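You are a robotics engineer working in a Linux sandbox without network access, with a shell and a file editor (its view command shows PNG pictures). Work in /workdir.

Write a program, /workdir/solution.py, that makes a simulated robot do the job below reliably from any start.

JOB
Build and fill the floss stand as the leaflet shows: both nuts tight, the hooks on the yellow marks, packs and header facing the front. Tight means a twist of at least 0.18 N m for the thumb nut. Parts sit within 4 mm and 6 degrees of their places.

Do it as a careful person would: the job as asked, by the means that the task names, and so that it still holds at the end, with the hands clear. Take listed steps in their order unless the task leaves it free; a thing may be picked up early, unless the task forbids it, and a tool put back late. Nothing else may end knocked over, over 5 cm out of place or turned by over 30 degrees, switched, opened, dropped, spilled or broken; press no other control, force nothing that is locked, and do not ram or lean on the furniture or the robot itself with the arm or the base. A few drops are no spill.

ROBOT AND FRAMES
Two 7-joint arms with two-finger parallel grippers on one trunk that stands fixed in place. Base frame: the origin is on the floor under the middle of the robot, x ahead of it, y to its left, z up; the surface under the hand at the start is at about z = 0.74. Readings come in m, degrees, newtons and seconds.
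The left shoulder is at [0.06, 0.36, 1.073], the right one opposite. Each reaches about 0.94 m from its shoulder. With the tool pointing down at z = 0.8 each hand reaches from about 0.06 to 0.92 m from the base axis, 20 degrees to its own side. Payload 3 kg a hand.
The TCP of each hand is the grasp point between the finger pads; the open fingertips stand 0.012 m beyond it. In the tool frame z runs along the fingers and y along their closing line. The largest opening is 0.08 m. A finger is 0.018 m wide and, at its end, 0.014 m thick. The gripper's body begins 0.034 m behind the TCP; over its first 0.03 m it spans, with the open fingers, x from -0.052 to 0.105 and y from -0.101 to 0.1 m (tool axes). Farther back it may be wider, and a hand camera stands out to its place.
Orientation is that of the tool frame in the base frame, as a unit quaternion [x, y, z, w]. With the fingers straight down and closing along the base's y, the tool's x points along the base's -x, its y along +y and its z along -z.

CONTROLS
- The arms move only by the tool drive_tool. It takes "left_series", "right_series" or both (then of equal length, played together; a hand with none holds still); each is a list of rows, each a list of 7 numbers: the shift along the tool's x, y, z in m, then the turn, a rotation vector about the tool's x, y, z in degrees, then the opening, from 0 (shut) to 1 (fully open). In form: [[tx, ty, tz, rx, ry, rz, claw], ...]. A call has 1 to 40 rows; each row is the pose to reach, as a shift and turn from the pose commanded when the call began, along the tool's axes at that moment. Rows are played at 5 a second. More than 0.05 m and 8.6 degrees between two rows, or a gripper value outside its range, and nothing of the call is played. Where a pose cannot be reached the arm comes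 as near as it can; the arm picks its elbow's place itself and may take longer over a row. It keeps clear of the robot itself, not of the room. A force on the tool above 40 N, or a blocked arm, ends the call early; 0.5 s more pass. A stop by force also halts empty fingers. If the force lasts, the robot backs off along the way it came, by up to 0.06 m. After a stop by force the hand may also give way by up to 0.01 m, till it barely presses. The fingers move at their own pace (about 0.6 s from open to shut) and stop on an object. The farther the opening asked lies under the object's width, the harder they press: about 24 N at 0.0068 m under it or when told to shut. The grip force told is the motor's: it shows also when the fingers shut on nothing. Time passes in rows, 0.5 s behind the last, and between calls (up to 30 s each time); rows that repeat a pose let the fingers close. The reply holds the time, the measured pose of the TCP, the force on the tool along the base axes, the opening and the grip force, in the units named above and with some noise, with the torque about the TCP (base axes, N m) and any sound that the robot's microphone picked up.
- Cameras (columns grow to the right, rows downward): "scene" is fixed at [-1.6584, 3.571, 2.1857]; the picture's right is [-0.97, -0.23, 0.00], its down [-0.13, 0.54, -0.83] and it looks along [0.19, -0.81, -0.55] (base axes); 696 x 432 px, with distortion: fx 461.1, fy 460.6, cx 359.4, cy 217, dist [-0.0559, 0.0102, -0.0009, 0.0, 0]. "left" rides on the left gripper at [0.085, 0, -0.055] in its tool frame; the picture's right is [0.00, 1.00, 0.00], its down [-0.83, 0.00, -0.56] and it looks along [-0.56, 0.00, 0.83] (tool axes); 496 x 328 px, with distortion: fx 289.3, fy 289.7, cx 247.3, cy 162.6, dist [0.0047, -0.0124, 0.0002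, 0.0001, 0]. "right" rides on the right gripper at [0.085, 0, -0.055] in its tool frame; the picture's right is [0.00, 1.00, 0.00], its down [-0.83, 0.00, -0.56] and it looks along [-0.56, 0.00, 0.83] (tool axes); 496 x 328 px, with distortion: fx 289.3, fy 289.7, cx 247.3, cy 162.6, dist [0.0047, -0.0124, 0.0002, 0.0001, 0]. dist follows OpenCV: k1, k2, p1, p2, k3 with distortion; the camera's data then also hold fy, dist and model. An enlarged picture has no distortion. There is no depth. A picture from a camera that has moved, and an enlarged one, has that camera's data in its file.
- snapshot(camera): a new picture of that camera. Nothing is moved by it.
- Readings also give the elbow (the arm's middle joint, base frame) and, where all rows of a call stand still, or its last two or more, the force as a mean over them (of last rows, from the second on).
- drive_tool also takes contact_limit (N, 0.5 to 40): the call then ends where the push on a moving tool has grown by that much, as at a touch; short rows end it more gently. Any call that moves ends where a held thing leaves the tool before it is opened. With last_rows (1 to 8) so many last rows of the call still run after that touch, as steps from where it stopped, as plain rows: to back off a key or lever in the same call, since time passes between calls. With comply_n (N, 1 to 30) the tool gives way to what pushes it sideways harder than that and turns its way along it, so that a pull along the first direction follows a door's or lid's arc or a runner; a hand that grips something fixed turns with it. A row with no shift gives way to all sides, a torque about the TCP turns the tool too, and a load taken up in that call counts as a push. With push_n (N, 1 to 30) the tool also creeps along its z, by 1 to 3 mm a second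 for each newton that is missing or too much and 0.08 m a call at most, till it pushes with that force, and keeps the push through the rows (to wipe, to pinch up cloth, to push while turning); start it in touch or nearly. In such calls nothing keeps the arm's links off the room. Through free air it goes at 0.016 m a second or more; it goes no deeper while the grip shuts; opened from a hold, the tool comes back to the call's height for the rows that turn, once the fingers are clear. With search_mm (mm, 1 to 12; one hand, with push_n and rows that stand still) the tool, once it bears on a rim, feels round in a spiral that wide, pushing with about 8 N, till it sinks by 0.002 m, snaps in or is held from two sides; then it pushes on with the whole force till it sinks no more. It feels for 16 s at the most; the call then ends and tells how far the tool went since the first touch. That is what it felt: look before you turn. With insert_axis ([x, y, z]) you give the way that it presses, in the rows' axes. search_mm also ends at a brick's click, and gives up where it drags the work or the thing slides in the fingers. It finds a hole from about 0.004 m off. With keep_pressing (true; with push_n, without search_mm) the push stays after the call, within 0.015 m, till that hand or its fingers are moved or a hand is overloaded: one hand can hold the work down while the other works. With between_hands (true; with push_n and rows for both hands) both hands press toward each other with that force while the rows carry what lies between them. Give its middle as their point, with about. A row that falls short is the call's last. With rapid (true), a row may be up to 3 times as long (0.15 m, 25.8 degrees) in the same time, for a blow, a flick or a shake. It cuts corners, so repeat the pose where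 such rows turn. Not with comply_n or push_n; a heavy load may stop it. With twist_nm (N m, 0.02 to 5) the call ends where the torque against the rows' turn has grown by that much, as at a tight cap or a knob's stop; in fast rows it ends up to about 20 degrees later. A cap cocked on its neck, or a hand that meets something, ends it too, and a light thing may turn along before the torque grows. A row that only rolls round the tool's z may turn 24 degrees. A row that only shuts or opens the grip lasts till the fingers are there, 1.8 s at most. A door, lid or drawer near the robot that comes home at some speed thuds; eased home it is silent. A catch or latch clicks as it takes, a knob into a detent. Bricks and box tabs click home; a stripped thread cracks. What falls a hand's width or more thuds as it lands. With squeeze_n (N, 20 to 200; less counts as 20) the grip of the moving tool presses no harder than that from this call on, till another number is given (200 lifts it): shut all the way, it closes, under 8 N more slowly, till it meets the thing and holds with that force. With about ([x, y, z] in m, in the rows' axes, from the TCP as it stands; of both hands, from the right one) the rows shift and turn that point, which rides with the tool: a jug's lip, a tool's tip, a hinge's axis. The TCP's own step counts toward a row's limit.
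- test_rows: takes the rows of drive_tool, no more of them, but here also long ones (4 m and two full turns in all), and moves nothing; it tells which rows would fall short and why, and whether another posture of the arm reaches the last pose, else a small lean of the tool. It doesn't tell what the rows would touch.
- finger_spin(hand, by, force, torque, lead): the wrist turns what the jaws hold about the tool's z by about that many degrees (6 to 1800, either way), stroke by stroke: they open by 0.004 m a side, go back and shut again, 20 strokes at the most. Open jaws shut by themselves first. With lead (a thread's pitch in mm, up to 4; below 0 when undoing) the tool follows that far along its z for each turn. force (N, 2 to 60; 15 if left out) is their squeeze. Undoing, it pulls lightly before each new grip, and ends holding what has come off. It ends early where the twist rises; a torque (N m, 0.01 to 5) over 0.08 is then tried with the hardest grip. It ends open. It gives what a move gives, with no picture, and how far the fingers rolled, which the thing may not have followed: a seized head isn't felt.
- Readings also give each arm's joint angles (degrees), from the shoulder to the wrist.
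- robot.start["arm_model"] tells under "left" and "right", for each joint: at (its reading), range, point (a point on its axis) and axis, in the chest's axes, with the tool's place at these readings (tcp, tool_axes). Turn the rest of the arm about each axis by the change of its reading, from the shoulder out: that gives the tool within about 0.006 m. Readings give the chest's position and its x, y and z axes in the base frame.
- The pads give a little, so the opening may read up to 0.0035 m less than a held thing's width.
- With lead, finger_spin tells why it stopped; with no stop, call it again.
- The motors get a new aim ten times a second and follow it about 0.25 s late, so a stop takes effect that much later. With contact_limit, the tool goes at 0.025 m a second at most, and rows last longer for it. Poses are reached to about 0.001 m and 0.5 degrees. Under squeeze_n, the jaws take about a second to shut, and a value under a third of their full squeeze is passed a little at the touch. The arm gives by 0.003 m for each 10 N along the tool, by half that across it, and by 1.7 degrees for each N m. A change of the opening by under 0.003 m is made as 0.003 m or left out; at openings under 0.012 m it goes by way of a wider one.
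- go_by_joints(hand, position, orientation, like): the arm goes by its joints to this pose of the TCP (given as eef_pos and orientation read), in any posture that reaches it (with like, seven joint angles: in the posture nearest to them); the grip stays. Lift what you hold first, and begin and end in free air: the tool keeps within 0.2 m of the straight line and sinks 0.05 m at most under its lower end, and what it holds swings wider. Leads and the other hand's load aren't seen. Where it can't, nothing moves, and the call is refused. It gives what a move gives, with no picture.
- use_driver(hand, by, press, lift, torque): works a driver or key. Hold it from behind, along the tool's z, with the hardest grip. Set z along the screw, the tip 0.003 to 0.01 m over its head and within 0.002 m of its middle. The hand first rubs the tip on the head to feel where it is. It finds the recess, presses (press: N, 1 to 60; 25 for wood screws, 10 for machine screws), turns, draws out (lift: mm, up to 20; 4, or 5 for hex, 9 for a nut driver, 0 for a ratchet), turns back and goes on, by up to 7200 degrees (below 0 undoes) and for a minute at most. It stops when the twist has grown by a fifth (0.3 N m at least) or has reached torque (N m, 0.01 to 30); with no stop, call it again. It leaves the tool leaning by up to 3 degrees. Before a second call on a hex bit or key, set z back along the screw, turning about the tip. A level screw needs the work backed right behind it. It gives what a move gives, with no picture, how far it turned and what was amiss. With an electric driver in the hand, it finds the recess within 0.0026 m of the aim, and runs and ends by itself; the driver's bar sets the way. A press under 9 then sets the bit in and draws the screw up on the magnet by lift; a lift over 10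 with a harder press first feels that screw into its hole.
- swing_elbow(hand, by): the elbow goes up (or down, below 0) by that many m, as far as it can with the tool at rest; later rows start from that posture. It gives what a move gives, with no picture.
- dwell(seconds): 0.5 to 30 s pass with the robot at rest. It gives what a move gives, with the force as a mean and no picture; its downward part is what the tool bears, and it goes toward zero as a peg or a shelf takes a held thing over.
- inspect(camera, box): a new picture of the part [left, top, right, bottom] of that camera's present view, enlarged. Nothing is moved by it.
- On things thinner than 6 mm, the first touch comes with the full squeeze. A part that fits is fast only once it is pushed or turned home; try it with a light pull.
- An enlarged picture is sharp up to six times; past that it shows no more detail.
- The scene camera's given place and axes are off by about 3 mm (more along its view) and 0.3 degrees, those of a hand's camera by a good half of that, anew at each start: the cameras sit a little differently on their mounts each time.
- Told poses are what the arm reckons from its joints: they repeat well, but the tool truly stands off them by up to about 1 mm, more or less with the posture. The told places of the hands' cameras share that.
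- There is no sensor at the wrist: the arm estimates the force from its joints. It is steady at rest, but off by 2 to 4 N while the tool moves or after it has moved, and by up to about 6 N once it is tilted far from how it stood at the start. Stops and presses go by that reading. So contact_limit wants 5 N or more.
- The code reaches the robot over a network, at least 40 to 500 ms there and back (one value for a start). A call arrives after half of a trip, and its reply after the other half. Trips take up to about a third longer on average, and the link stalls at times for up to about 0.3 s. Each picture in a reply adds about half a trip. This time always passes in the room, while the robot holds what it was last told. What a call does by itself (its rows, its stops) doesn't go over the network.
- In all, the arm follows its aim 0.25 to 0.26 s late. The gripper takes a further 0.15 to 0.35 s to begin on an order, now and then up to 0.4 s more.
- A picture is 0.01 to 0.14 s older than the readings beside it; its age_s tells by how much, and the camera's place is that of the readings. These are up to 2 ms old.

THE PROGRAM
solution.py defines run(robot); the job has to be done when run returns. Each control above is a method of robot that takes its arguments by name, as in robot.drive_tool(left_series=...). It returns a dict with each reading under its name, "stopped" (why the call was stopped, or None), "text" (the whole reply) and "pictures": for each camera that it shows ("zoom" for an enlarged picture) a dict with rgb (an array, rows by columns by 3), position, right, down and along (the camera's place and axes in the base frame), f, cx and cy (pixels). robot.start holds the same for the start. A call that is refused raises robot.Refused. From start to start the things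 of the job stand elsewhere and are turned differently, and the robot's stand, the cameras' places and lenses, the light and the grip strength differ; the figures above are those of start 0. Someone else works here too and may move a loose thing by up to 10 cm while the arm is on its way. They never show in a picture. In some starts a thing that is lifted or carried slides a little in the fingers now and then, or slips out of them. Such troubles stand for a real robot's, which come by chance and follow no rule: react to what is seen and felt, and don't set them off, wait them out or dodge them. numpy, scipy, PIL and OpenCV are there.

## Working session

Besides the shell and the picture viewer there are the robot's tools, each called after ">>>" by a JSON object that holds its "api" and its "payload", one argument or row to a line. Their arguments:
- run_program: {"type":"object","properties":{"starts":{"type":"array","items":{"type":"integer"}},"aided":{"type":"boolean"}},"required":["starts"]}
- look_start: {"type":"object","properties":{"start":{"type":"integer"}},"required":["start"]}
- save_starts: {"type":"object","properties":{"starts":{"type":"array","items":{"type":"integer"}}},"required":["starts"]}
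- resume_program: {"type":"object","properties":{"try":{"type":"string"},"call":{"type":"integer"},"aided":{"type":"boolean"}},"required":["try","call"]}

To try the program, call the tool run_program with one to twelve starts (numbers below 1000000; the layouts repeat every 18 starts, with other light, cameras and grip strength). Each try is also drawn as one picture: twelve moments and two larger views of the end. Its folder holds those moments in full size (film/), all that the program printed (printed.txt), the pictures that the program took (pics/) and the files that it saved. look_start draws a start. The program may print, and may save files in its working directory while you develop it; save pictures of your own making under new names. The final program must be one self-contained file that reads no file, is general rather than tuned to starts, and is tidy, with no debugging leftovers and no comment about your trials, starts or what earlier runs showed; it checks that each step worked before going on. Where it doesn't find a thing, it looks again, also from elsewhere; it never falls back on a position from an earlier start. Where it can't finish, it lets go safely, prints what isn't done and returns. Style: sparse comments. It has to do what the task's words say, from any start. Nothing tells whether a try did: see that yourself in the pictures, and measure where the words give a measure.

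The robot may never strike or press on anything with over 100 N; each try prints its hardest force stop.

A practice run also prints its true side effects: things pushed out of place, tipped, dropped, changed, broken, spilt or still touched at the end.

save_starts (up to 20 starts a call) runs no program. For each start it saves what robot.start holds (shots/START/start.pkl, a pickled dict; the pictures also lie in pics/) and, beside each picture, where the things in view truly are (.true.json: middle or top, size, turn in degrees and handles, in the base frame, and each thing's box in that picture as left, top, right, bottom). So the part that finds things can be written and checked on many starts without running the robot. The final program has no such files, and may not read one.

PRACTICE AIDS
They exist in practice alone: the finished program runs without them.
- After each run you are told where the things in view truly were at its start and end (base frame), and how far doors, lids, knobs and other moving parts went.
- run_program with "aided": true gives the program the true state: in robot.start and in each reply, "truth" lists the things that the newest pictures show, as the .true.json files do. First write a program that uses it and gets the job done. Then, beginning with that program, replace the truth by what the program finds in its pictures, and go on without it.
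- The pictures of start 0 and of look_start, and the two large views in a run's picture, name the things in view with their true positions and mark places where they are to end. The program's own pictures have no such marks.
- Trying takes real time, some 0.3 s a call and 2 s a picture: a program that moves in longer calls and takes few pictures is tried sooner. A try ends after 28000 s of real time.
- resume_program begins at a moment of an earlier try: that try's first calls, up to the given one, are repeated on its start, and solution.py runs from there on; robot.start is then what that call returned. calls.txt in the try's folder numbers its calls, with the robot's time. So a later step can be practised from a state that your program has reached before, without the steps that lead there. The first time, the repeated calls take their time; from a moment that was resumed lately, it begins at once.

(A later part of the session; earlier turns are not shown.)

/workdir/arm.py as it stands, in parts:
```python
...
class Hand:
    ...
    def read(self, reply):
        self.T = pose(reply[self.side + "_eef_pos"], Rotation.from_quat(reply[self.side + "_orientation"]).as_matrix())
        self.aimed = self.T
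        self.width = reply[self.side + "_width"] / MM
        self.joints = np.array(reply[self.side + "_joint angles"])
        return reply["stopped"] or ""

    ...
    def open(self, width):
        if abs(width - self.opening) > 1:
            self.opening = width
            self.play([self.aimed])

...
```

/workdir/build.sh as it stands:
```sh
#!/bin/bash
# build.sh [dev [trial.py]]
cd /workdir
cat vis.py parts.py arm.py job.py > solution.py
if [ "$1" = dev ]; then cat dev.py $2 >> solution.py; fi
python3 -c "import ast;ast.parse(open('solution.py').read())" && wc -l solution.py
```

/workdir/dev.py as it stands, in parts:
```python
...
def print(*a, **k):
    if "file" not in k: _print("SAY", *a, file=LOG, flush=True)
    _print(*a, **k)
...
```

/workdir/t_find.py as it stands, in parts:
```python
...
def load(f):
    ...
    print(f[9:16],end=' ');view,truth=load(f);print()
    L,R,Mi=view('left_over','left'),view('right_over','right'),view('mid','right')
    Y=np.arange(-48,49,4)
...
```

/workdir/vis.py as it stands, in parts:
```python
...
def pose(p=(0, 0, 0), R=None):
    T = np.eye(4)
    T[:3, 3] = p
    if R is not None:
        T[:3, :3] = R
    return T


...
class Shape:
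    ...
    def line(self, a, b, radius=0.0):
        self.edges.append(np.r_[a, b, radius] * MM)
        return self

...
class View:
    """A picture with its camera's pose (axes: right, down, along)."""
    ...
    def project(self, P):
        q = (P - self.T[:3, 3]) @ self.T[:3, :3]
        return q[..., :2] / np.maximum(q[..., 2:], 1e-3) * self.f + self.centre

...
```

```bash
cd /workdir && cat mock.py seg.sh mockall.sh ed.py m2.py
```

```text
"""kinematic dry run of the job on the 18 layouts: python3 mock.py [layouts]"""
import sys,glob,json,pickle,traceback,time
import numpy as np
src=''.join(open(f).read() for f in ('vis.py','parts.py','arm.py','job.py'))
def layout(k):
    T={}
    ts=[]
    for f in glob.glob(f'shots/{k}/pics/*.true.json'):
        d=json.load(open(f)); ts+=d if isinstance(d,list) else d.get('things',d)
    for f in glob.glob(f'runs/00[78]_start{k+18}/data.pkl'):
        d=pickle.load(open(f,'rb')); ts+=d['start']
    for t in ts:
        l=T.setdefault(t['name'],[])
        if all(np.linalg.norm(np.subtract(t['centre'],u['centre']))>0.01 for u in l): l.append(t)
    return T

def dry(k,verbose,drop):
    G={};exec(src,G)
    pose,turn,shift,inv=(G[n] for n in('pose','turn','shift','inv'))
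    L=layout(k);rng=np.random.default_rng(k+100*drop)
    def P(n,off=0,i=0):
        t=L[n][i];return pose((*t['centre'][:2],.74))@turn('z',t['yaw']+90)@shift(off)
    if 'post block' not in L:
        c=np.mean([t['centre'] for t in L['stand post']],0);L['post block']=[dict(centre=c,yaw=L['stand post'][0]['yaw'])]
    L.setdefault('stand base',[dict(centre=[.725,0,.76],yaw=-90)])
    L.setdefault('header holder',L['header card'])
    known={id(G['POST_BLOCK']):[P('post block')],id(G['HOOK_HOLDER']):[P('hook holder',12)],id(G['NUT']):[P('thumb nut',0,i) for i in(0,1)],
      id(G['PACK_HOLDER']):[P('pack holder')],id(G['BASE']):[P('stand base',40)],id(G['BAR']):[P('cross bar')]}
    G['search']=lambda shape,view,h,xs,ys,yaws,count=1:[(.9,T) for T in known.get(id(shape),[P('header holder')])][:count]
    G['fit']=lambda shape,T,*a,**k:(T,1.0)
    G['View'].tint=lambda *a:0.5+0.5*rng.random()
    Rot=G['Rotation'];J=[];out=[]
    G['print']=lambda *a:out.append('!'+' '.join(a).replace('Trying again: the ','')) if 'slipped' not in a[0] else 0
    H=G['Hand'];Job=G['Job']
    class R:
        Refused=ZeroDivisionError;calls=0;pics=0;fuse=None
        def __init__(s):
            st=pickle.load(open(f'shots/{k}/start.pkl','rb'))
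            s.T={h:pose(st[h+'_eef_pos'],Rot.from_quat(st[h+'_orientation']).as_matrix()) for h in('left','right')};s.w=dict(left=.08,right=.08)
            s.start=s.reply();s.start['pictures']={h:s.pic(h) for h in s.T}
        def reply(s,**kw):
            r=dict(stopped=None,text='');s.calls+=1
            for h,T in s.T.items():
                r.update({h+'_eef_pos':T[:3,3],h+'_orientation':Rot.from_matrix(T[:3,:3]).as_quat(),h+'_width':s.w[h],h+'_joint angles':getattr(J[0],h).posture(T)[0] if J and hasattr(J[0],'random') else [0]*7})
            return {**r,**kw}
        def pic(s,h):
            C=s.T[h]@G['MOUNT'];s.pics+=1
            return dict(rgb=np.full((324,496,3),100,np.uint8),position=C[:3,3],right=C[:3,0],down=C[:3,1],along=C[:3,2],f=289,cx=247,cy=162)
        def inspect(s,camera,box): return dict(pictures=dict(zoom=s.pic(camera)))
        def finger_spin(s,**kw): return s.reply(stopped='the twist at the wrist rose to the torque asked for')
        def drive_tool(s,left_series=None,right_series=None,**kw):
            h='left' if left_series else 'right';rows=left_series or right_series;prev=np.eye(4)
            hand=getattr(J[0],h);stop=None
            if drop and hand.held and id(hand.held) not in dropped and len(rows)>6 and not kw:
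                rows=rows[:rng.integers(1,len(rows))];stop='the held thing left the tool';dropped.add(id(hand.held))
            for r in rows:
                D=G['twist'](np.r_[r[:3],np.radians(r[3:6])]);d,a=G['apart'](prev,D);prev=D
                assert d<=50 and a<=8.6,(d,a)
                st=hand.strain(s.T[h]@D)
                if st>1.03: out.append(f'STRAIN{st:.2f}')
            s.T[h]=s.T[h]@D;s.w[h]=r[6]*.08 or hand.thickness/1000
            if verbose>1:print(h[0],len(rows),(s.T[h][:3,3]*1000).round(),hand.posture(s.T[h])[0].round(),'st',round(st,3),kw or '')
            return s.reply(stopped=stop)
        def __getattr__(s,n): return lambda **kw:s.reply()
    dropped=set()
    init=Job.__init__
    def hook(self,robot): J.append(self);init(self,robot)
    Job.__init__=hook
    def seek(self,part,seat):
        if part in self.things: return
        c=part.middle();rests=part.kind.rests if part.name!='header' else [np.eye(4)]
        i=rng.integers(len(rests)) if part.name!='post' else 0
        for n in range(500):
            p=np.r_[c[:2]+rng.normal(size=2)*(.03+n*.0003),.7401 if part.name!='header' else .744]
            T=part.shape.laid(turn('z',rng.random()*360)@rests[i],p)
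            if part.name=='header': T=part.holder.T@part.slot;break
            if p[0]>.53 and G['clearance'](part.shape,[T],self.around())[0]>0.002: break
        part.attach(None,T);self.add(part);out.append(f'<r{i}>')
        if verbose: print('dropped',part.name,i,(T[:3,3]*1000).round(),round(G['heading'](T)),round(G['clearance'](part.shape,[T],self.around(part))[0]*1000))
    Job.seek=seek
    plan=Job.plan
    inst=Job.install
    def i2(self,part,seat):
        name=part.name.split()[-1]
        if name in STAT:
            keep=part.parent,part.T
            for _ in range(STAT[name]):
                part.attach(*keep);a,b=part.middle(),seat.goal[:3,3]
                if name=='nut' and b[1]<0 and rng.random()<.5: b=np.array([.6,-.06,0])
                c=a+(b-a)*rng.random();i=rng.integers(len(part.kind.rests)) if name!='post' else 0
                for n in range(500):
                    R=turn('z',rng.random()*360 if name!='bar' else rng.normal()*20)@part.kind.rests[i]
                    p=np.r_[c[:2]+rng.normal(size=2)*(.015+n*.0002)+(R[:2,2]*.07 if name=='post' else 0),.7401+.008*rng.integers(2)]
                    T=part.shape.laid(R,p);gap=G['clearance'](part.shape,[T],self.around(part))[0]
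                    if p[0]>.53 and gap>0 and (p[2]<.745 or gap<.001): break
                part.attach(None,T);t=time.time()
                try:
                    h,relay=plan(self,part,seat)
                    res='relay' if relay else 'direct' if self.seatings(h.hand,part,seat,[h.grasp]).min()<np.inf else 'table'
                    res+=f' {h.cost:.0f} t{h.grasp.thickness:.0f}'
                except G['Trouble']: res='NONE'
                print('STAT',k,name,i,(part.middle()*1000).round(),round(np.degrees(np.arctan2(*(T[1::-1,2] if name=='post' else T[1::-1,1])))),res,f'{time.time()-t:.0f}s')
            part.attach(*keep)
        return inst(self,part,seat)
    Job.install=i2
    def p2(self,part,seat):
        t=time.time();h,relay=plan(self,part,seat);t=time.time()-t
        out.append(f"{part.name.split()[-1][:2]}:{h.hand.side[0]}{h.cost:.0f}{'R' if relay else ''}"+(f'({t:.0f}s)' if t>4 else ''))
        if verbose: print('plan',part.name,h.hand.side,round(h.cost,1),'flaw',round(h.grasp.flaw,2),(h.grasp.T[:3,3]*1000).round(),'z',h.grasp.T[:3,2].round(2),'y',h.grasp.T[:3,1].round(2),bool(relay),round(t,1))
        return h,relay
    Job.plan=p2
    ld=Job.lay_down
    def l2(self,*a): out.append('lay');return ld(self,*a)
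    Job.lay_down=l2
    if verbose:
        va=H.vantages
        def v2(self,point,*a):
            r=va(self,point,*a);print('   vantages',[(round(G['heading'](T@inv(G['aim']()))),round(np.degrees(np.arccos(-T[2,2]))),round(np.linalg.norm((T@G['MOUNT'])[:3,3]-point),2)) for T in r]);return r
        H.vantages=v2
    r=R();t0=time.time()
    try: G['run'](r)
    except Exception as e:
        tb=traceback.extract_tb(e.__traceback__);print(k,repr(e),[f'{f.name}:{src.splitlines()[f.lineno-1].strip()[:90]}' for f in tb if f.filename=='<string>'][1:][-3:])
    print(k,r.calls,r.pics,f'{time.time()-t0:.0f}s',' '.join(out).replace('!The stand is built and filled.','OK')[:600])
a=sys.argv[1:];STAT={x[2:].split('=')[0]:int(x.split('=')[1]) for x in a if x.startswith('-s')};verbose=a.count('-v');drop=sum(int(x[2:]) for x in a if x.startswith('-d'))
for k in [int(x) for x in a if x[0]!='-'] or range(18): dry(k,verbose,drop);sys.stdout.flush()
#!/bin/bash
# seg.sh run n [lines [skip]] : log of the n-th INSTALL, joints cut
awk -v n=$2 '/^INSTALL/{k++} k==n' runs/$1/log.txt | sed 's/ posi=.*like=\[[^]]*\] orie=\[[^]]*\]//; s/ j=.* sw=[-0-9]*//; s/contact_limit/cl/' | tail -n +${4:-1} | head -${3:-60} | cut -c1-${W:-150}
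#!/bin/bash
cd /workdir; export OMP_NUM_THREADS=1 OPENBLAS_NUM_THREADS=1
python3 mock.py $@ 0 2 4 6 8 10 12 14 16 > v/m1.txt 2>&1 &
python3 mock.py $@ 1 3 5 7 9 11 13 15 17 > v/m2.txt 2>&1; wait
cat v/m1.txt v/m2.txt | cut -c1-420 | head -60
def sub(f, pairs):
    s=open(f).read()
    for a,b in pairs:
        assert s.count(a)==1,(f,a,s.count(a))
        s=s.replace(a,b)
    open(f,'w').write(s)
def between(f,a,b,new):
    s=open(f).read();i=s.index(a);j=s.index(b,i) if b else len(s)
    open(f,'w').write(s[:i]+new+s[j:])
import sys,cv2,numpy as np,os
# m2.py ncols scale files -> v/a.png
n=int(sys.argv[1]);sc=float(sys.argv[2]);ims=[]
for f in sys.argv[3:]:
    a=cv2.imread(f)
    if '/pics/' in f and 'scene' not in f: a=a[::-1,::-1].copy()
    a=cv2.resize(a,(int(496*sc),int(324*sc)),interpolation=cv2.INTER_AREA)
    cv2.putText(a,os.path.basename(f)[:-4],(4,14),0,0.5,(255,0,0),1);ims.append(a)
while len(ims)%n: ims.append(ims[0]*0)
cv2.imwrite('v/a.png',np.vstack([np.hstack(ims[i:i+n]) for i in range(0,len(ims),n)]))
```

```bash
cd /workdir && ./build.sh dev
```

```text
1551 solution.py
```

>>> {"api": "run_program", "payload": {
  "starts": [45,47,48,49],
  "aided": true
}}

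```text
start 45: the program ran to its end; ended at 995 s after 353 calls; force stops 0; side effects: none; picture: runs/026_start45/film.png
truly, at the start (base frame, m): stand post middle [0.833, 0.264, 0.831], turned -88.0 degrees; stand post middle [0.835, 0.198, 0.831], turned -88.0 degrees; cross bar middle [0.583, -0.069, 0.759], turned -90.0 degrees; display hook middle [0.637, 0.378, 0.78], turned -104.0 degrees; display hook middle [0.622, 0.318, 0.78], turned -104.0 degrees; display hook middle [0.607, 0.258, 0.78], turned -104.0 degrees; mint floss pack middle [0.737, -0.343, 0.8], turned -87.0 degrees; waxed floss pack middle [0.74, -0.423, 0.8], turned -87.0 degrees; berry floss pack middle [0.733, -0.263, 0.8], turned -87.0 degrees; header card middle [0.869, -0.309, 0.784], turned -88.0 degrees; thumb nut middle [0.864, 0.419, 0.748], turned -126.0 degrees; thumb nut middle [0.739, 0.421, 0.748], turned -126.0 degrees; hook holder middle [0.648, 0.311, 0.76], turned -104.0 degrees; stand base middle [0.725, 0.0, 0.764], turned -90.0 degrees; pack holder middle [0.745, -0.343, 0.75], turned -87.0 degrees; post block middle [0.834, 0.231, 0.758], turned -88.0 degrees
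truly, at the end (base frame, m): stand post middle [0.765, 0.125, 0.833], turned 179.0 degrees; stand post middle [0.765, -0.125, 0.833], turned -91.0 degrees; cross bar middle [0.765, 0.0, 0.907], turned -90.0 degrees; display hook middle [0.726, 0.074, 0.909], turned -90.0 degrees; display hook middle [0.726, -0.001, 0.909], turned -90.0 degrees; display hook middle [0.726, -0.075, 0.909], turned -90.0 degrees; mint floss pack middle [0.719, 0.075, 0.848], turned -90.0 degrees; waxed floss pack middle [0.718, -0.001, 0.848], turned -90.0 degrees; berry floss pack middle [0.719, -0.075, 0.848], turned -90.0 degrees; header card middle [0.763, 0.001, 0.952], turned -90.0 degrees; thumb nut middle [0.765, -0.126, 0.916], turned 77.0 degrees; thumb nut middle [0.765, 0.125, 0.916], turned 155.0 degrees; pack holder middle [0.745, -0.343, 0.75], turned -87.0 degrees; hook holder middle [0.648, 0.312, 0.76], turned -104.0 degrees; header holder middle [0.865, -0.327, 0.75], turned -90.0 degrees; post block middle [0.834, 0.231, 0.758], turned -88.0 degrees
The stand is built and filled.

start 47: the program ran to its end; ended at 1163 s after 406 calls; force stops 0; side effects: none; picture: runs/026_start47/film.png
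truly, at the start (base frame, m): stand post middle [0.846, 0.23, 0.831], turned -84.0 degrees; stand post middle [0.852, 0.164, 0.831], turned -84.0 degrees; cross bar middle [0.618, 0.044, 0.759], turned -85.0 degrees; display hook middle [0.626, 0.359, 0.78], turned -59.0 degrees; display hook middle [0.658, 0.306, 0.78], turned -59.0 degrees; display hook middle [0.69, 0.252, 0.78], turned -59.0 degrees; mint floss pack middle [0.606, -0.305, 0.8], turned -82.0 degrees; waxed floss pack middle [0.616, -0.384, 0.8], turned -82.0 degrees; berry floss pack middle [0.595, -0.225, 0.8], turned -82.0 degrees; header card middle [0.857, -0.34, 0.784], turned -123.0 degrees; thumb nut middle [0.872, 0.407, 0.748], turned -114.0 degrees; thumb nut middle [0.915, 0.358, 0.748], turned -86.0 degrees; hook holder middle [0.681, 0.319, 0.76], turned -59.0 degrees; pack holder middle [0.613, -0.304, 0.75], turned -82.0 degrees; post block middle [0.849, 0.197, 0.758], turned -84.0 degrees; stand base middle [0.725, 0.0, 0.764], turned -90.0 degrees
truly, at the end (base frame, m): stand post middle [0.765, 0.125, 0.833], turned 179.0 degrees; stand post middle [0.765, -0.125, 0.833], turned -92.0 degrees; cross bar middle [0.765, 0.0, 0.907], turned -90.0 degrees; display hook middle [0.727, 0.076, 0.909], turned -90.0 degrees; display hook middle [0.727, 0.0, 0.909], turned -90.0 degrees; display hook middle [0.726, -0.075, 0.909], turned -90.0 degrees; mint floss pack middle [0.72, 0.075, 0.848], turned -90.0 degrees; waxed floss pack middle [0.718, 0.0, 0.848], turned -90.0 degrees; berry floss pack middle [0.72, -0.075, 0.848], turned -91.0 degrees; header card middle [0.764, 0.001, 0.952], turned -90.0 degrees; thumb nut middle [0.765, 0.125, 0.916], turned 165.0 degrees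; thumb nut middle [0.765, -0.125, 0.916], turned 163.0 degrees; hook holder middle [0.681, 0.319, 0.76], turned -59.0 degrees; pack holder middle [0.61, -0.304, 0.75], turned -81.0 degrees; header holder middle [0.858, -0.341, 0.75], turned -123.0 degrees
Trying again: the nut did not go in
Trying again: the nut did not go in
The stand is built and filled.

start 48: the program ran to its end; ended at 1425 s after 422 calls; force stops 0; side effects: none; picture: runs/026_start48/film.png
truly, at the start (base frame, m): stand post middle [0.859, 0.259, 0.831], turned -84.0 degrees; stand post middle [0.866, 0.193, 0.831], turned -84.0 degrees; cross bar middle [0.573, -0.024, 0.759], turned -90.0 degrees; display hook middle [0.608, 0.312, 0.78], turned -60.0 degrees; display hook middle [0.639, 0.259, 0.78], turned -60.0 degrees; display hook middle [0.67, 0.205, 0.78], turned -60.0 degrees; mint floss pack middle [0.656, -0.331, 0.8], turned -110.0 degrees; waxed floss pack middle [0.63, -0.406, 0.8], turned -110.0 degrees; berry floss pack middle [0.683, -0.255, 0.8], turned -110.0 degrees; header card middle [0.786, -0.287, 0.784], turned -87.0 degrees; thumb nut middle [0.857, 0.422, 0.748], turned -108.0 degrees; thumb nut middle [0.775, 0.282, 0.748], turned -56.0 degrees; hook holder middle [0.662, 0.272, 0.76], turned -60.0 degrees; pack holder middle [0.664, -0.333, 0.75], turned -110.0 degrees; post block middle [0.863, 0.226, 0.758], turned -84.0 degrees; header holder middle [0.786, -0.287, 0.75], turned -87.0 degrees
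truly, at the end (base frame, m): stand post middle [0.765, 0.125, 0.833], turned 179.0 degrees; stand post middle [0.765, -0.125, 0.833], turned -91.0 degrees; cross bar middle [0.765, 0.0, 0.907], turned -90.0 degrees; display hook middle [0.726, 0.074, 0.909], turned -90.0 degrees; display hook middle [0.727, -0.002, 0.909], turned -90.0 degrees; display hook middle [0.727, -0.076, 0.909], turned -90.0 degrees; mint floss pack middle [0.719, 0.074, 0.848], turned -90.0 degrees; waxed floss pack middle [0.718, -0.002, 0.848], turned -90.0 degrees; berry floss pack middle [0.72, -0.076, 0.848], turned -90.0 degrees; header card middle [0.786, -0.287, 0.784], turned -87.0 degrees; thumb nut middle [0.765, -0.125, 0.916], turned 53.0 degrees; thumb nut middle [0.765, 0.125, 0.916], turned 12.0 degrees; pack holder middle [0.662, -0.333, 0.75], turned -109.0 degrees; hook holder middle [0.663, 0.272, 0.76], turned -60.0 degrees; header holder middle [0.785, -0.287, 0.75], turned -87.0 degrees
Trying again: the header slipped out of the fingers
Trying again: the header cannot be reached
Trying again: the header cannot be reached
Trying again: the header cannot be reached
Trying again: the header cannot be reached
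Trying again: the header cannot be reached
Trying again: the header cannot be reached
Trying again: the header cannot be reached
Trying again: the header cannot be reached
Stopped: the header could not be put in place. Not done: header

start 49: the program ran to its end; ended at 1057 s after 374 calls; force stops 0; side effects: none; picture: runs/026_start49/film.png
truly, at the start (base frame, m): stand post middle [0.91, 0.219, 0.831], turned -113.0 degrees; stand post middle [0.884, 0.159, 0.831], turned -113.0 degrees; cross bar middle [0.571, -0.03, 0.759], turned -93.0 degrees; display hook middle [0.627, 0.37, 0.78], turned -80.0 degrees; display hook middle [0.637, 0.308, 0.78], turned -80.0 degrees; display hook middle [0.648, 0.247, 0.78], turned -80.0 degrees; mint floss pack middle [0.65, -0.291, 0.8], turned -80.0 degrees; waxed floss pack middle [0.665, -0.37, 0.8], turned -80.0 degrees; berry floss pack middle [0.636, -0.212, 0.8], turned -80.0 degrees; header card middle [0.786, -0.289, 0.784], turned -107.0 degrees; thumb nut middle [0.856, 0.305, 0.748], turned -81.0 degrees; thumb nut middle [0.748, 0.275, 0.748], turned -110.0 degrees; hook holder middle [0.663, 0.313, 0.76], turned -80.0 degrees; pack holder middle [0.658, -0.29, 0.75], turned -80.0 degrees; stand base middle [0.725, 0.0, 0.764], turned -90.0 degrees; post block middle [0.897, 0.189, 0.758], turned -113.0 degrees
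truly, at the end (base frame, m): stand post middle [0.765, 0.125, 0.833], turned 179.0 degrees; stand post middle [0.765, -0.125, 0.833], turned -91.0 degrees; cross bar middle [0.764, 0.001, 0.907], turned -90.0 degrees; display hook middle [0.726, 0.075, 0.909], turned -90.0 degrees; display hook middle [0.726, 0.0, 0.909], turned -90.0 degrees; display hook middle [0.726, -0.075, 0.909], turned -90.0 degrees; mint floss pack middle [0.719, 0.075, 0.848], turned -90.0 degrees; waxed floss pack middle [0.718, 0.0, 0.848], turned -90.0 degrees; berry floss pack middle [0.718, -0.075, 0.848], turned -90.0 degrees; header card middle [0.764, 0.001, 0.952], turned -90.0 degrees; thumb nut middle [0.765, -0.125, 0.916], turned 173.0 degrees; thumb nut middle [0.765, 0.125, 0.916], turned -37.0 degrees; hook holder middle [0.662, 0.313, 0.76], turned -80.0 degrees; pack holder middle [0.658, -0.29, 0.75], turned -80.0 degrees; header holder middle [0.786, -0.289, 0.75], turned -106.0 degrees
Trying again: the nut did not go in
The stand is built and filled.
```

```bash
cd /workdir; grep -n -B9 -A1 "did not go in" runs/026_start47/log.txt | sed 's/ j=.* sw=[-0-9]*//' | cut -c1-150; echo; grep -n -B7 "did not go in" runs/026_start49/log.txt | sed 's/ j=.* sw=[-0-9]*//' | cut -c1-150; echo; ./seg.sh 026_start48 12 36
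```

```text
221-#179 dr l7  609.6 55.8 1027.3 F=1 -0 -0 w=42.8 
222-   fit61 ? q=0.91 d=4.0 -1.7 -1.2 r=0.1 0.0 0.0 at=3.9 -1.0 -1.0
223-   fit62 POST q=0.69 d=-0.1 -0.1 0.0 r=-0.0 0.0 -0.0 at=763.4 -125.4 748.0
224-   fit63 NUT q=0.88 d=-1.8 -1.6 -1.3 r=-0.5 0.1 0.0 at=762.0 -126.1 928.3
225-#181 dr r1  765.3 -123.8 946.9 F=0 -0 -0 w=27.1 
226-#182 dr r1  765.3 -123.8 947.0 F=0 0 0 w=27.1 
227-#183 dr r1  765.3 -122.9 948.2 F=0 0 -1 w=27.1 
228-#184 dr r10 cont=5 766.1 -123.1 937.4 F=-0 2 1 w=27.1 STOP row 8 (right hand): touch
229-#185 dr r3  765.7 -123.2 947.4 F=-1 1 -1 w=27.1 
230:SAY Trying again: the nut did not go in
231-PLAN nut right cost 1.4 at [ 1.85  1.72 18.75] z [ 0.  0. -1.] t=27 relay None 0s
--
239-#192 dr l8  569.1 9.2 1027.4 F=-0 0 -1 w=42.8 
240-   fit66 ? q=0.92 d=4.6 -1.4 -1.1 r=0.1 0.0 -0.0 at=4.1 -0.2 -0.5
241-   fit67 POST q=0.61 d=0.1 0.1 -0.0 r=0.0 -0.0 -0.0 at=763.6 -125.2 748.0
242-   fit68 NUT q=0.88 d=-1.7 1.3 0.6 r=-0.5 -0.2 -0.0 at=761.5 -124.2 929.3
243-#194 dr r1  764.2 -124.1 946.3 F=1 0 -0 w=27.1 
244-#195 dr r1  764.2 -124.2 947.8 F=1 0 -1 w=27.1 
245-#196 dr r1  764.1 -124.2 947.5 F=1 0 -1 w=27.1 
246-#197 dr r10 cont=5 765.0 -124.3 935.6 F=-1 1 0 w=27.1 STOP row 8 (right hand): touch
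247-#198 dr r3  764.5 -123.9 947.5 F=-1 1 -2 w=27.1 
248:SAY Trying again: the nut did not go in
249-PLAN nut right cost 1.6 at [ 1.06  1.28 18.14] z [ 0.  0. -1.] t=27 relay None 0s

209-   fit60 POST q=0.65 d=-0.0 -0.0 0.0 r=0.0 -0.0 0.0 at=764.3 -125.0 748.0
210-   fit61 NUT q=0.67 d=-1.4 -1.7 0.1 r=-0.1 -0.0 0.0 at=762.8 -127.1 929.3
211-#168 dr r1  766.1 -123.7 945.9 F=1 -1 0 w=26.7 
212-#169 dr r1  766.2 -123.7 946.3 F=1 -1 0 w=26.7 
213-#170 dr r1  766.2 -123.7 946.3 F=1 -0 0 w=26.7 
214-#171 dr r10 cont=5 766.0 -122.6 936.2 F=2 0 0 w=26.7 STOP row 9 (right hand): touch
215-#172 dr r3  765.1 -123.1 946.4 F=-0 0 -2 w=26.7 
216:SAY Trying again: the nut did not go in

INSTALL header from call 330
#331 dr l12  679.5 460.6 1101.5 F=2 -2 -1 w=18.6 
#332 go l0  679.5 460.1 1101.6 F=3 -2 -0 w=18.6 
#333 dr r14  663.1 -294.8 930.4 F=1 -0 -0 w=16.6 
#334 go r0  663.6 -294.8 930.7 F=3 0 2 w=16.6 
   fit124 HEADER_HOLDER q=1.00 d=-0.1 1.2 -0.0 r=0.0 -0.0 -0.2 at=785.6 -286.6 740.0
   fit125 HEADER q=0.78 d=0.5 0.2 -0.4 r=0.0 0.1 -0.6 at=786.1 -286.5 743.6
PLAN header right cost 1.3 at [ 0.  0. 76.] z [ 0.    0.42 -0.91] t=2.5 relay None 1s
#336 dr r1  663.5 -294.6 930.6 F=3 0 2 w=19.5 
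#337 dr r14  787.1 -307.9 864.5 F=1 -2 -2 w=19.5 
#338 go r0  787.1 -307.4 864.5 F=4 -3 0 w=19.5 
   fit126 HEADER q=0.88 d=-0.9 -0.2 0.0 r=-0.1 0.0 0.5 at=785.2 -286.8 743.6
#340 dr r1  786.1 -300.2 849.3 F=3 -2 -1 w=19.5 
#341 dr r7 cont=10 784.9 -287.3 819.3 F=3 -2 -0 w=19.5 
#342 dr r1  785.9 -286.4 819.7 F=4 -3 0 w=19.5 
#343 dr r1  785.4 -286.5 819.4 F=5 -2 1 w=19.5 
#344 dr r1  785.6 -286.5 819.5 F=5 -2 1 w=2.9 
#345 dr r6 cont=30 785.3 -286.2 849.1 F=2 -1 -0 w=0.0 STOP row 6 (right hand): the held thing left the tool; the commanded pose is now the measured on
SAY Trying again: the header slipped out of the fingers
#346 dr r1  785.3 -286.1 849.0 F=2 -1 -0 w=17.9 
#347 dr r10 cont=15 786.6 -307.1 893.9 F=3 -2 1 w=17.9 
#348 dr r15  713.6 -392.8 1047.6 F=1 -2 1 w=17.9 
#349 go r0  713.9 -392.7 1047.4 F=3 -1 0 w=17.9 
#351 dr r5  694.5 -195.8 1048.7 F=2 -1 -0 w=17.9 
   rank1 header 3s [0.61 at 922 -240 767 up 0.9 -0.1 0.4] [0.61 at 922 -240 767 up 0.9 0.1 -0.4] [0.58 at 943 -239 754 up 1.0 -0.0 -0.2]
#353 dr r6  818.5 -183.7 921.2 F=1 -2 1 w=17.9 
#355 dr r5  838.0 -322.9 921.2 F=2 -0 2 w=17.9 
   rank2 header 2s [0.53 at 931 -239 749 up 1.0 -0.0 0.1] [0.48 at 944 -236 756 up 0.8 0.0 -0.5] [0.46 at 944 -236 756 up 0.8 -0.0 0.5]
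SAY Trying again: the header cannot be reached
#357 dr r4  786.9 -354.9 1028.5 F=3 -3 -1 w=17.9 
#359 dr r6  758.7 -159.4 1028.9 F=1 -2 0 w=17.9 
   rank3 header 3s [0.59 at 941 -242 751 up 1.0 0.1 0.1] [0.58 at 922 -219 762 up 0.9 0.0 -0.4] [0.58 at 922 -219 762 up 0.9 -0.0 0.4]
#361 dr r6  837.0 -184.4 904.9 F=1 -1 0 w=17.9 
#363 dr r5  856.1 -324.9 904.9 F=2 -3 1 w=17.9 
   rank4 header 2s [0.52 at 915 -222 773 up 0.8 -0.0 0.7] [0.51 at 915 -222 773 up 0.8 0.0 -0.6] [0.49 at 919 -242 774 up 0.8 -0.0 -0.6]
SAY Trying again: the header cannot be reached
```

```bash
cd /workdir && python3 m2.py 2 1.3 runs/026_start48/rank01_0.jpg runs/026_start48/rank01_1.jpg runs/026_start48/rank02_0.jpg runs/026_start48/rank02_1.jpg && python3 - <<'E'
import pickle,numpy as np
np.set_printoptions(precision=2,suppress=True)
n,poses,views,others,r=pickle.load(open('runs/026_start48/rank01.pkl','rb'))
for s,T in r: print(round(s,2),(T@[0,0,.04,1])[:3]*1000,T[2,:3])
E
```

```text
0.61 [ 922.3  -240.25  766.73] [ 0.92 -0.14  0.37]
0.61 [ 922.3  -240.25  766.73] [ 0.92  0.14 -0.37]
0.58 [ 942.52 -238.75  753.53] [ 0.97 -0.   -0.25]
0.58 [ 942.71 -238.74  753.28] [ 0.97 -0.01  0.25]
0.55 [ 919.07 -245.29  766.59] [ 0.96 -0.22 -0.15]
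0.53 [ 932.   -240.57  750.96] [ 0.98 -0.02 -0.17]
0.51 [ 905.23 -216.27  776.72] [0.94 0.32 0.11]
0.49 [ 918.48 -243.29  783.01] [0.93 0.33 0.17]
0.49 [ 786.47 -288.03  782.37] [-0.03 -0.    1.  ]
0.41 [ 857.49 -275.67  765.28] [0.95 0.31 0.04]
0.41 [ 948.83 -237.63  745.9 ] [ 0.96 -0.02  0.28]
0.36 [ 924.04 -241.98  752.87] [1.   0.02 0.03]
0.28 [ 899.72 -217.74  790.72] [ 0.9  -0.32 -0.29]
0.2 [ 921.39 -243.73  769.6 ] [ 0.91  0.   -0.42]
0.16 [ 851.78 -255.27  764.74] [0.97 0.03 0.25]
0.16 [ 851.76 -255.29  764.77] [ 0.97 -0.03 -0.25]
0.13 [ 946.5  -238.71  748.65] [ 0.96 -0.12 -0.26]
0.13 [765.37  -5.56 947.68] [0.08 0.18 0.98]
0.03 [ 915.12 -243.37  777.18] [ 0.93 -0.01 -0.36]
0.03 [ 915.12 -243.37  777.16] [0.93 0.   0.36]
0.02 [ 926.83 -241.33  771.54] [ 0.99 -0.01  0.14]
0.0 [ 902.61 -245.5   779.47] [ 0.99 -0.    0.11]
```

View /workdir/v/a.png

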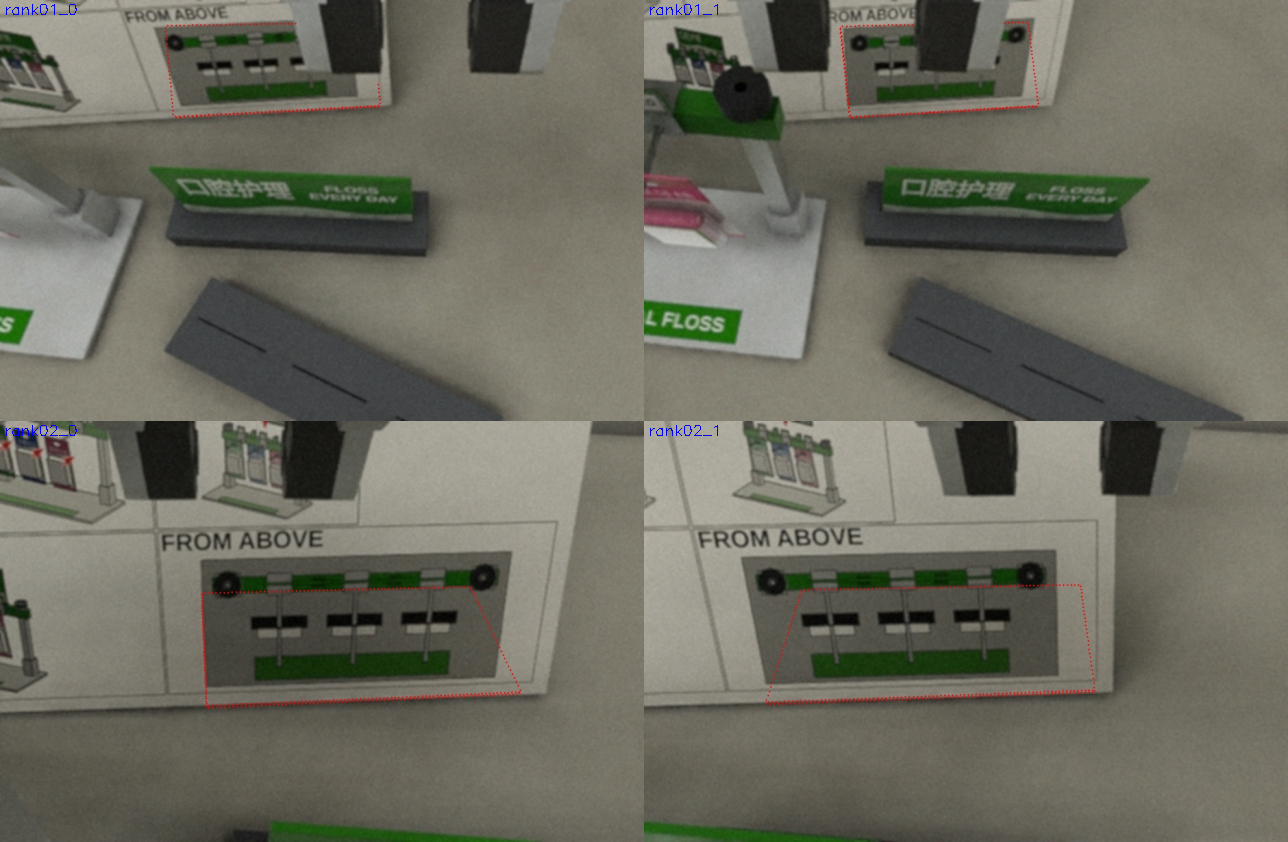

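```bash
cd /workdir && python3 - <<'E'
import json,glob,pickle,numpy as np
names={}
for k in range(18):
    ts=[]
    for f in glob.glob(f'shots/{k}/pics/*.true.json'):
        d=json.load(open(f)); ts+=d if isinstance(d,list) else d.get('things',d)
    for f in glob.glob(f'runs/00[78]_start{k+18}/data.pkl'):
        ts+=pickle.load(open(f,'rb'))['start']
    for t in ts: names.setdefault(t['name'],{})[k]=t
print(list(names))
for n in names:
    if 'leaf' in n or 'table' in n or 'bench' in n:
        for k,t in names[n].items(): print(n,k,{a:b for a,b in t.items() if a not in('name','box')})
print(names['header card'][0]); print(names['mint floss pack'][0])
E
ls runs | tr '\n' ' ' | cut -c1-1500; python3 -c "
import cv2
a=cv2.imread('start0/pics/000_scene.png');print(a.shape)"
```

```text
['stand post', 'cross bar', 'display hook', 'mint floss pack', 'waxed floss pack', 'berry floss pack', 'header card', 'thumb nut', 'pack holder', 'hook holder', 'header holder', 'post block', 'stand base']
{'name': 'header card', 'centre': [0.84, -0.264, 0.784], 'size': [0.18, 0.003, 0.08], 'yaw': -90.0, 'tilt': 0, 'foot_top_z': [0.744, 0.824]}
{'name': 'mint floss pack', 'centre': [0.65, -0.321, 0.8], 'size': [0.056, 0.015, 0.112], 'yaw': -121.0, 'tilt': 1, 'foot_top_z': [0.744, 0.856]}
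002_start1 003_start1 004_start1 005_start1 006_start1 007_start20 008_start18 008_start19 008_start21 008_start22 008_start23 008_start24 008_start25 008_start26 008_start27 008_start28 008_start29 008_start30 009_start1 010_start1 011_start1 012_start1 013_start1 014_start1 015_start1 015_start6 016_start1 016_start2 017_start2 018_start2 019_start2 020_start1 020_start3 020_start4 020_start5 020_start7 020_start8 021_start2 022_start1 022_start10 022_start2 022_start8 023_start2 024_start8 025_start10 025_start5 026_start45 026_start47 026_start48 026_start49 
(432, 696, 3)
```

View /workdir/runs/026_start48/film.png

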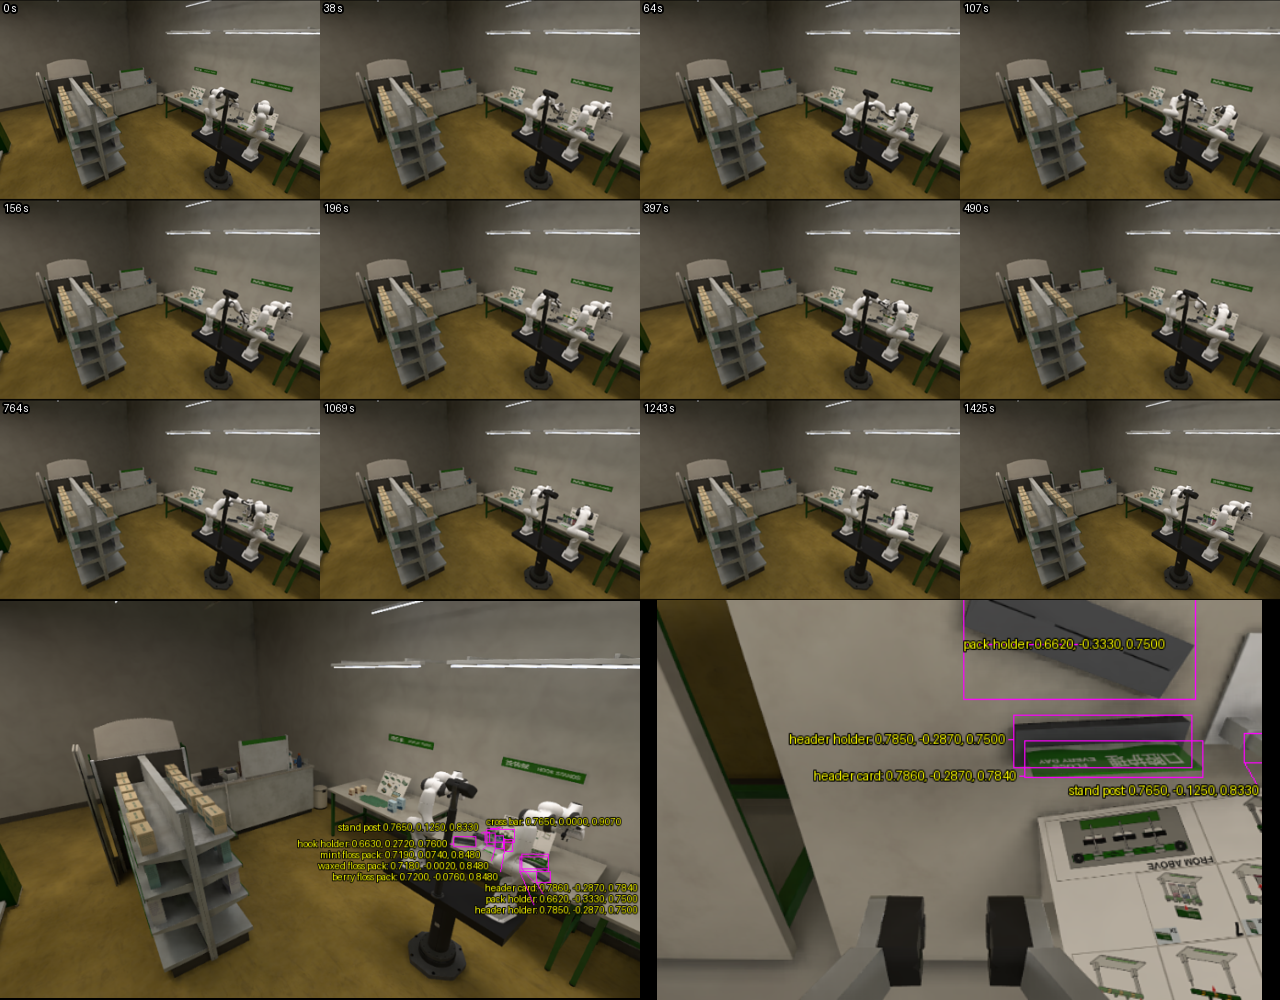

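```bash
cd /workdir && cat > v/top.py <<'E'
import pickle,numpy as np,cv2,sys
exec(open('vis.py').read())
outs=[]
for k in sys.argv[1:]:
    import glob
    d=pickle.load(open(glob.glob(f'runs/00[78]_start{k}/data.pkl')[0],'rb'))
    xs=np.arange(1.3,.4,-.002);ys=np.arange(.8,-.8,-.002)
    P=np.stack([*np.meshgrid(xs,ys,indexing='ij'),np.full((len(xs),len(ys)),.74)],-1)
    acc=np.zeros((*P.shape[:2],3),np.uint8)
    for n in ('mid','left_over','right_over','leaf')[:3]:
        p=d[n]; T=pose(p['position'],np.array([p[a] for a in('right','down','along')]).T)
        v=View(p,T);uv=v.project(P).astype(np.float32)
        im=cv2.remap(p['rgb'],uv,None,cv2.INTER_LINEAR);m=im.any(-1)&((acc.sum(-1)==0)|(np.abs(P[...,1]-T[1,3])<.14)|(np.sign(T[1,3])*P[...,1]>.3)&(abs(T[1,3])>.15));acc[m]=im[m]
    for y in np.arange(-.8,.8,.1): cv2.line(acc,(int((.8-y)/.002),0),(int((.8-y)/.002),8),(255,0,0));cv2.putText(acc,f'{y:.1f}',(int((.8-y)/.002)-10,20),0,.35,(255,0,0))
    for x in np.arange(.4,1.3,.1): cv2.line(acc,(0,int((1.3-x)/.002)),(8,int((1.3-x)/.002)),(255,0,0));cv2.putText(acc,f'{x:.1f}',(10,int((1.3-x)/.002)+4),0,.35,(255,0,0))
    outs.append(acc[:,:,::-1])
print(list(d))
cv2.imwrite('v/a.png',np.vstack([np.hstack(outs[:2]),np.hstack(outs[2:])]))
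E
python3 v/top.py 18 21 24 27
```

```text
Traceback (most recent call last):
  File "/workdir/v/top.py", line 11, in <module>
    p=d[n]; T=pose(p['position'],np.array([p[a] for a in('right','down','along')]).T)
                   ~^^^^^^^^^^^^
KeyError: 'position'
```

View /workdir/v/a.png

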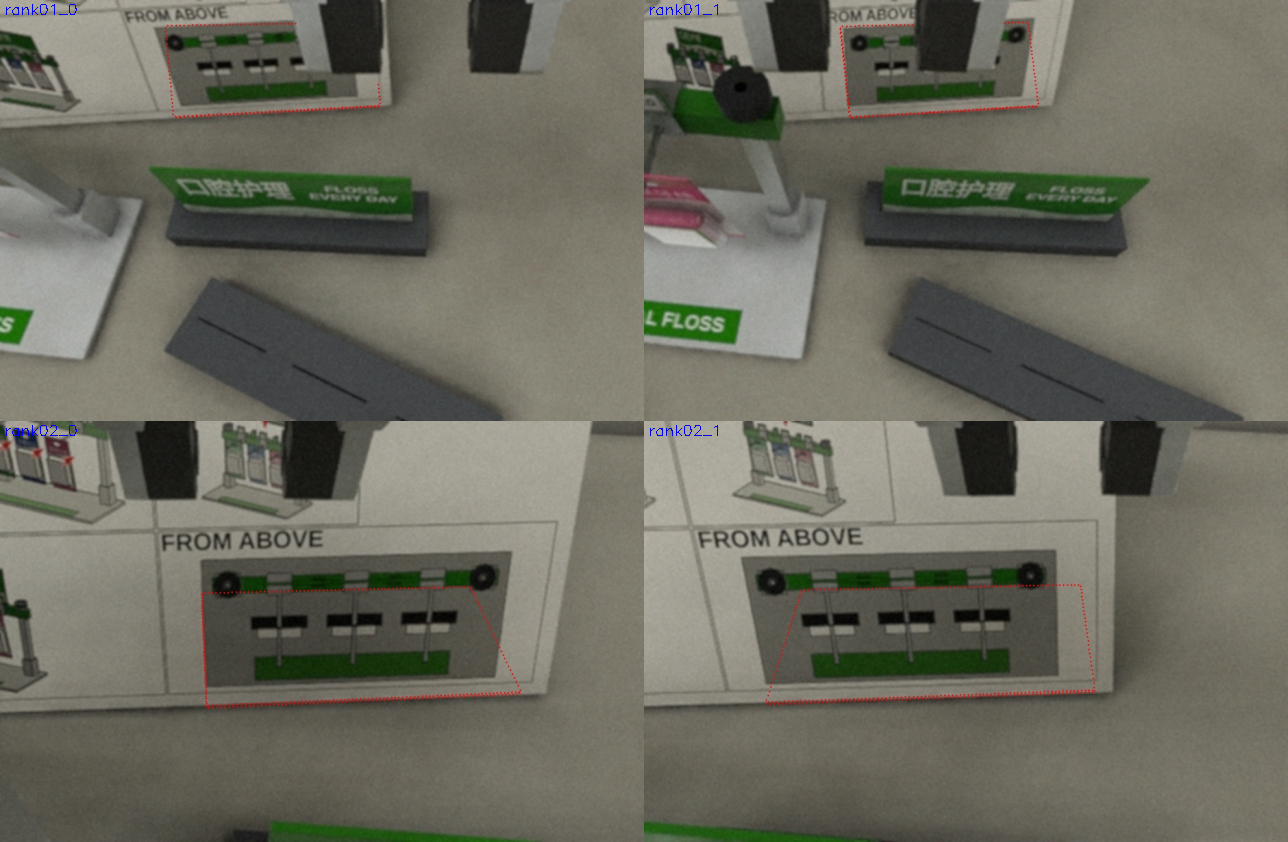

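```bash
cd /workdir && sed -i "s/p=d\[n\];/p=d[n]['pictures']['zoom'] if 'pictures' in d[n] else d[n][0] if isinstance(d[n],(list,tuple)) else d[n];/" v/top.py && python3 - <<'E'
import pickle
d=pickle.load(open('runs/008_start18/data.pkl','rb'))
for k,v in d.items(): print(k,type(v), list(v)[:12] if isinstance(v,dict) else len(v))
E
```

```text
left_over <class 'dict'> ['stopped', '0.98 times; it has an f, cx and cy of its own', 'truth', 'pictures']
left_f0 <class 'dict'> ['stopped', '3.14 times; it has an f, cx and cy of its own', 'truth', 'pictures']
left_f1 <class 'dict'> ['stopped', '3.14 times; it has an f, cx and cy of its own', 'truth', 'pictures']
right_over <class 'dict'> ['stopped', '0.98 times; it has an f, cx and cy of its own', 'truth', 'pictures']
right_f0 <class 'dict'> ['stopped', '3.14 times; it has an f, cx and cy of its own', 'truth', 'pictures']
right_f1 <class 'dict'> ['stopped', '3.14 times; it has an f, cx and cy of its own', 'truth', 'pictures']
mid <class 'dict'> ['stopped', '0.98 times; it has an f, cx and cy of its own', 'truth', 'pictures']
leaf <class 'dict'> ['stopped', '0.98 times; it has an f, cx and cy of its own', 'truth', 'pictures']
start <class 'list'> 16
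```

```bash
cd /workdir && python3 v/top.py 18 21 24 27
```

```text
['left_over', 'left_f0', 'left_f1', 'right_over', 'right_f0', 'right_f1', 'mid', 'leaf', 'start']
```

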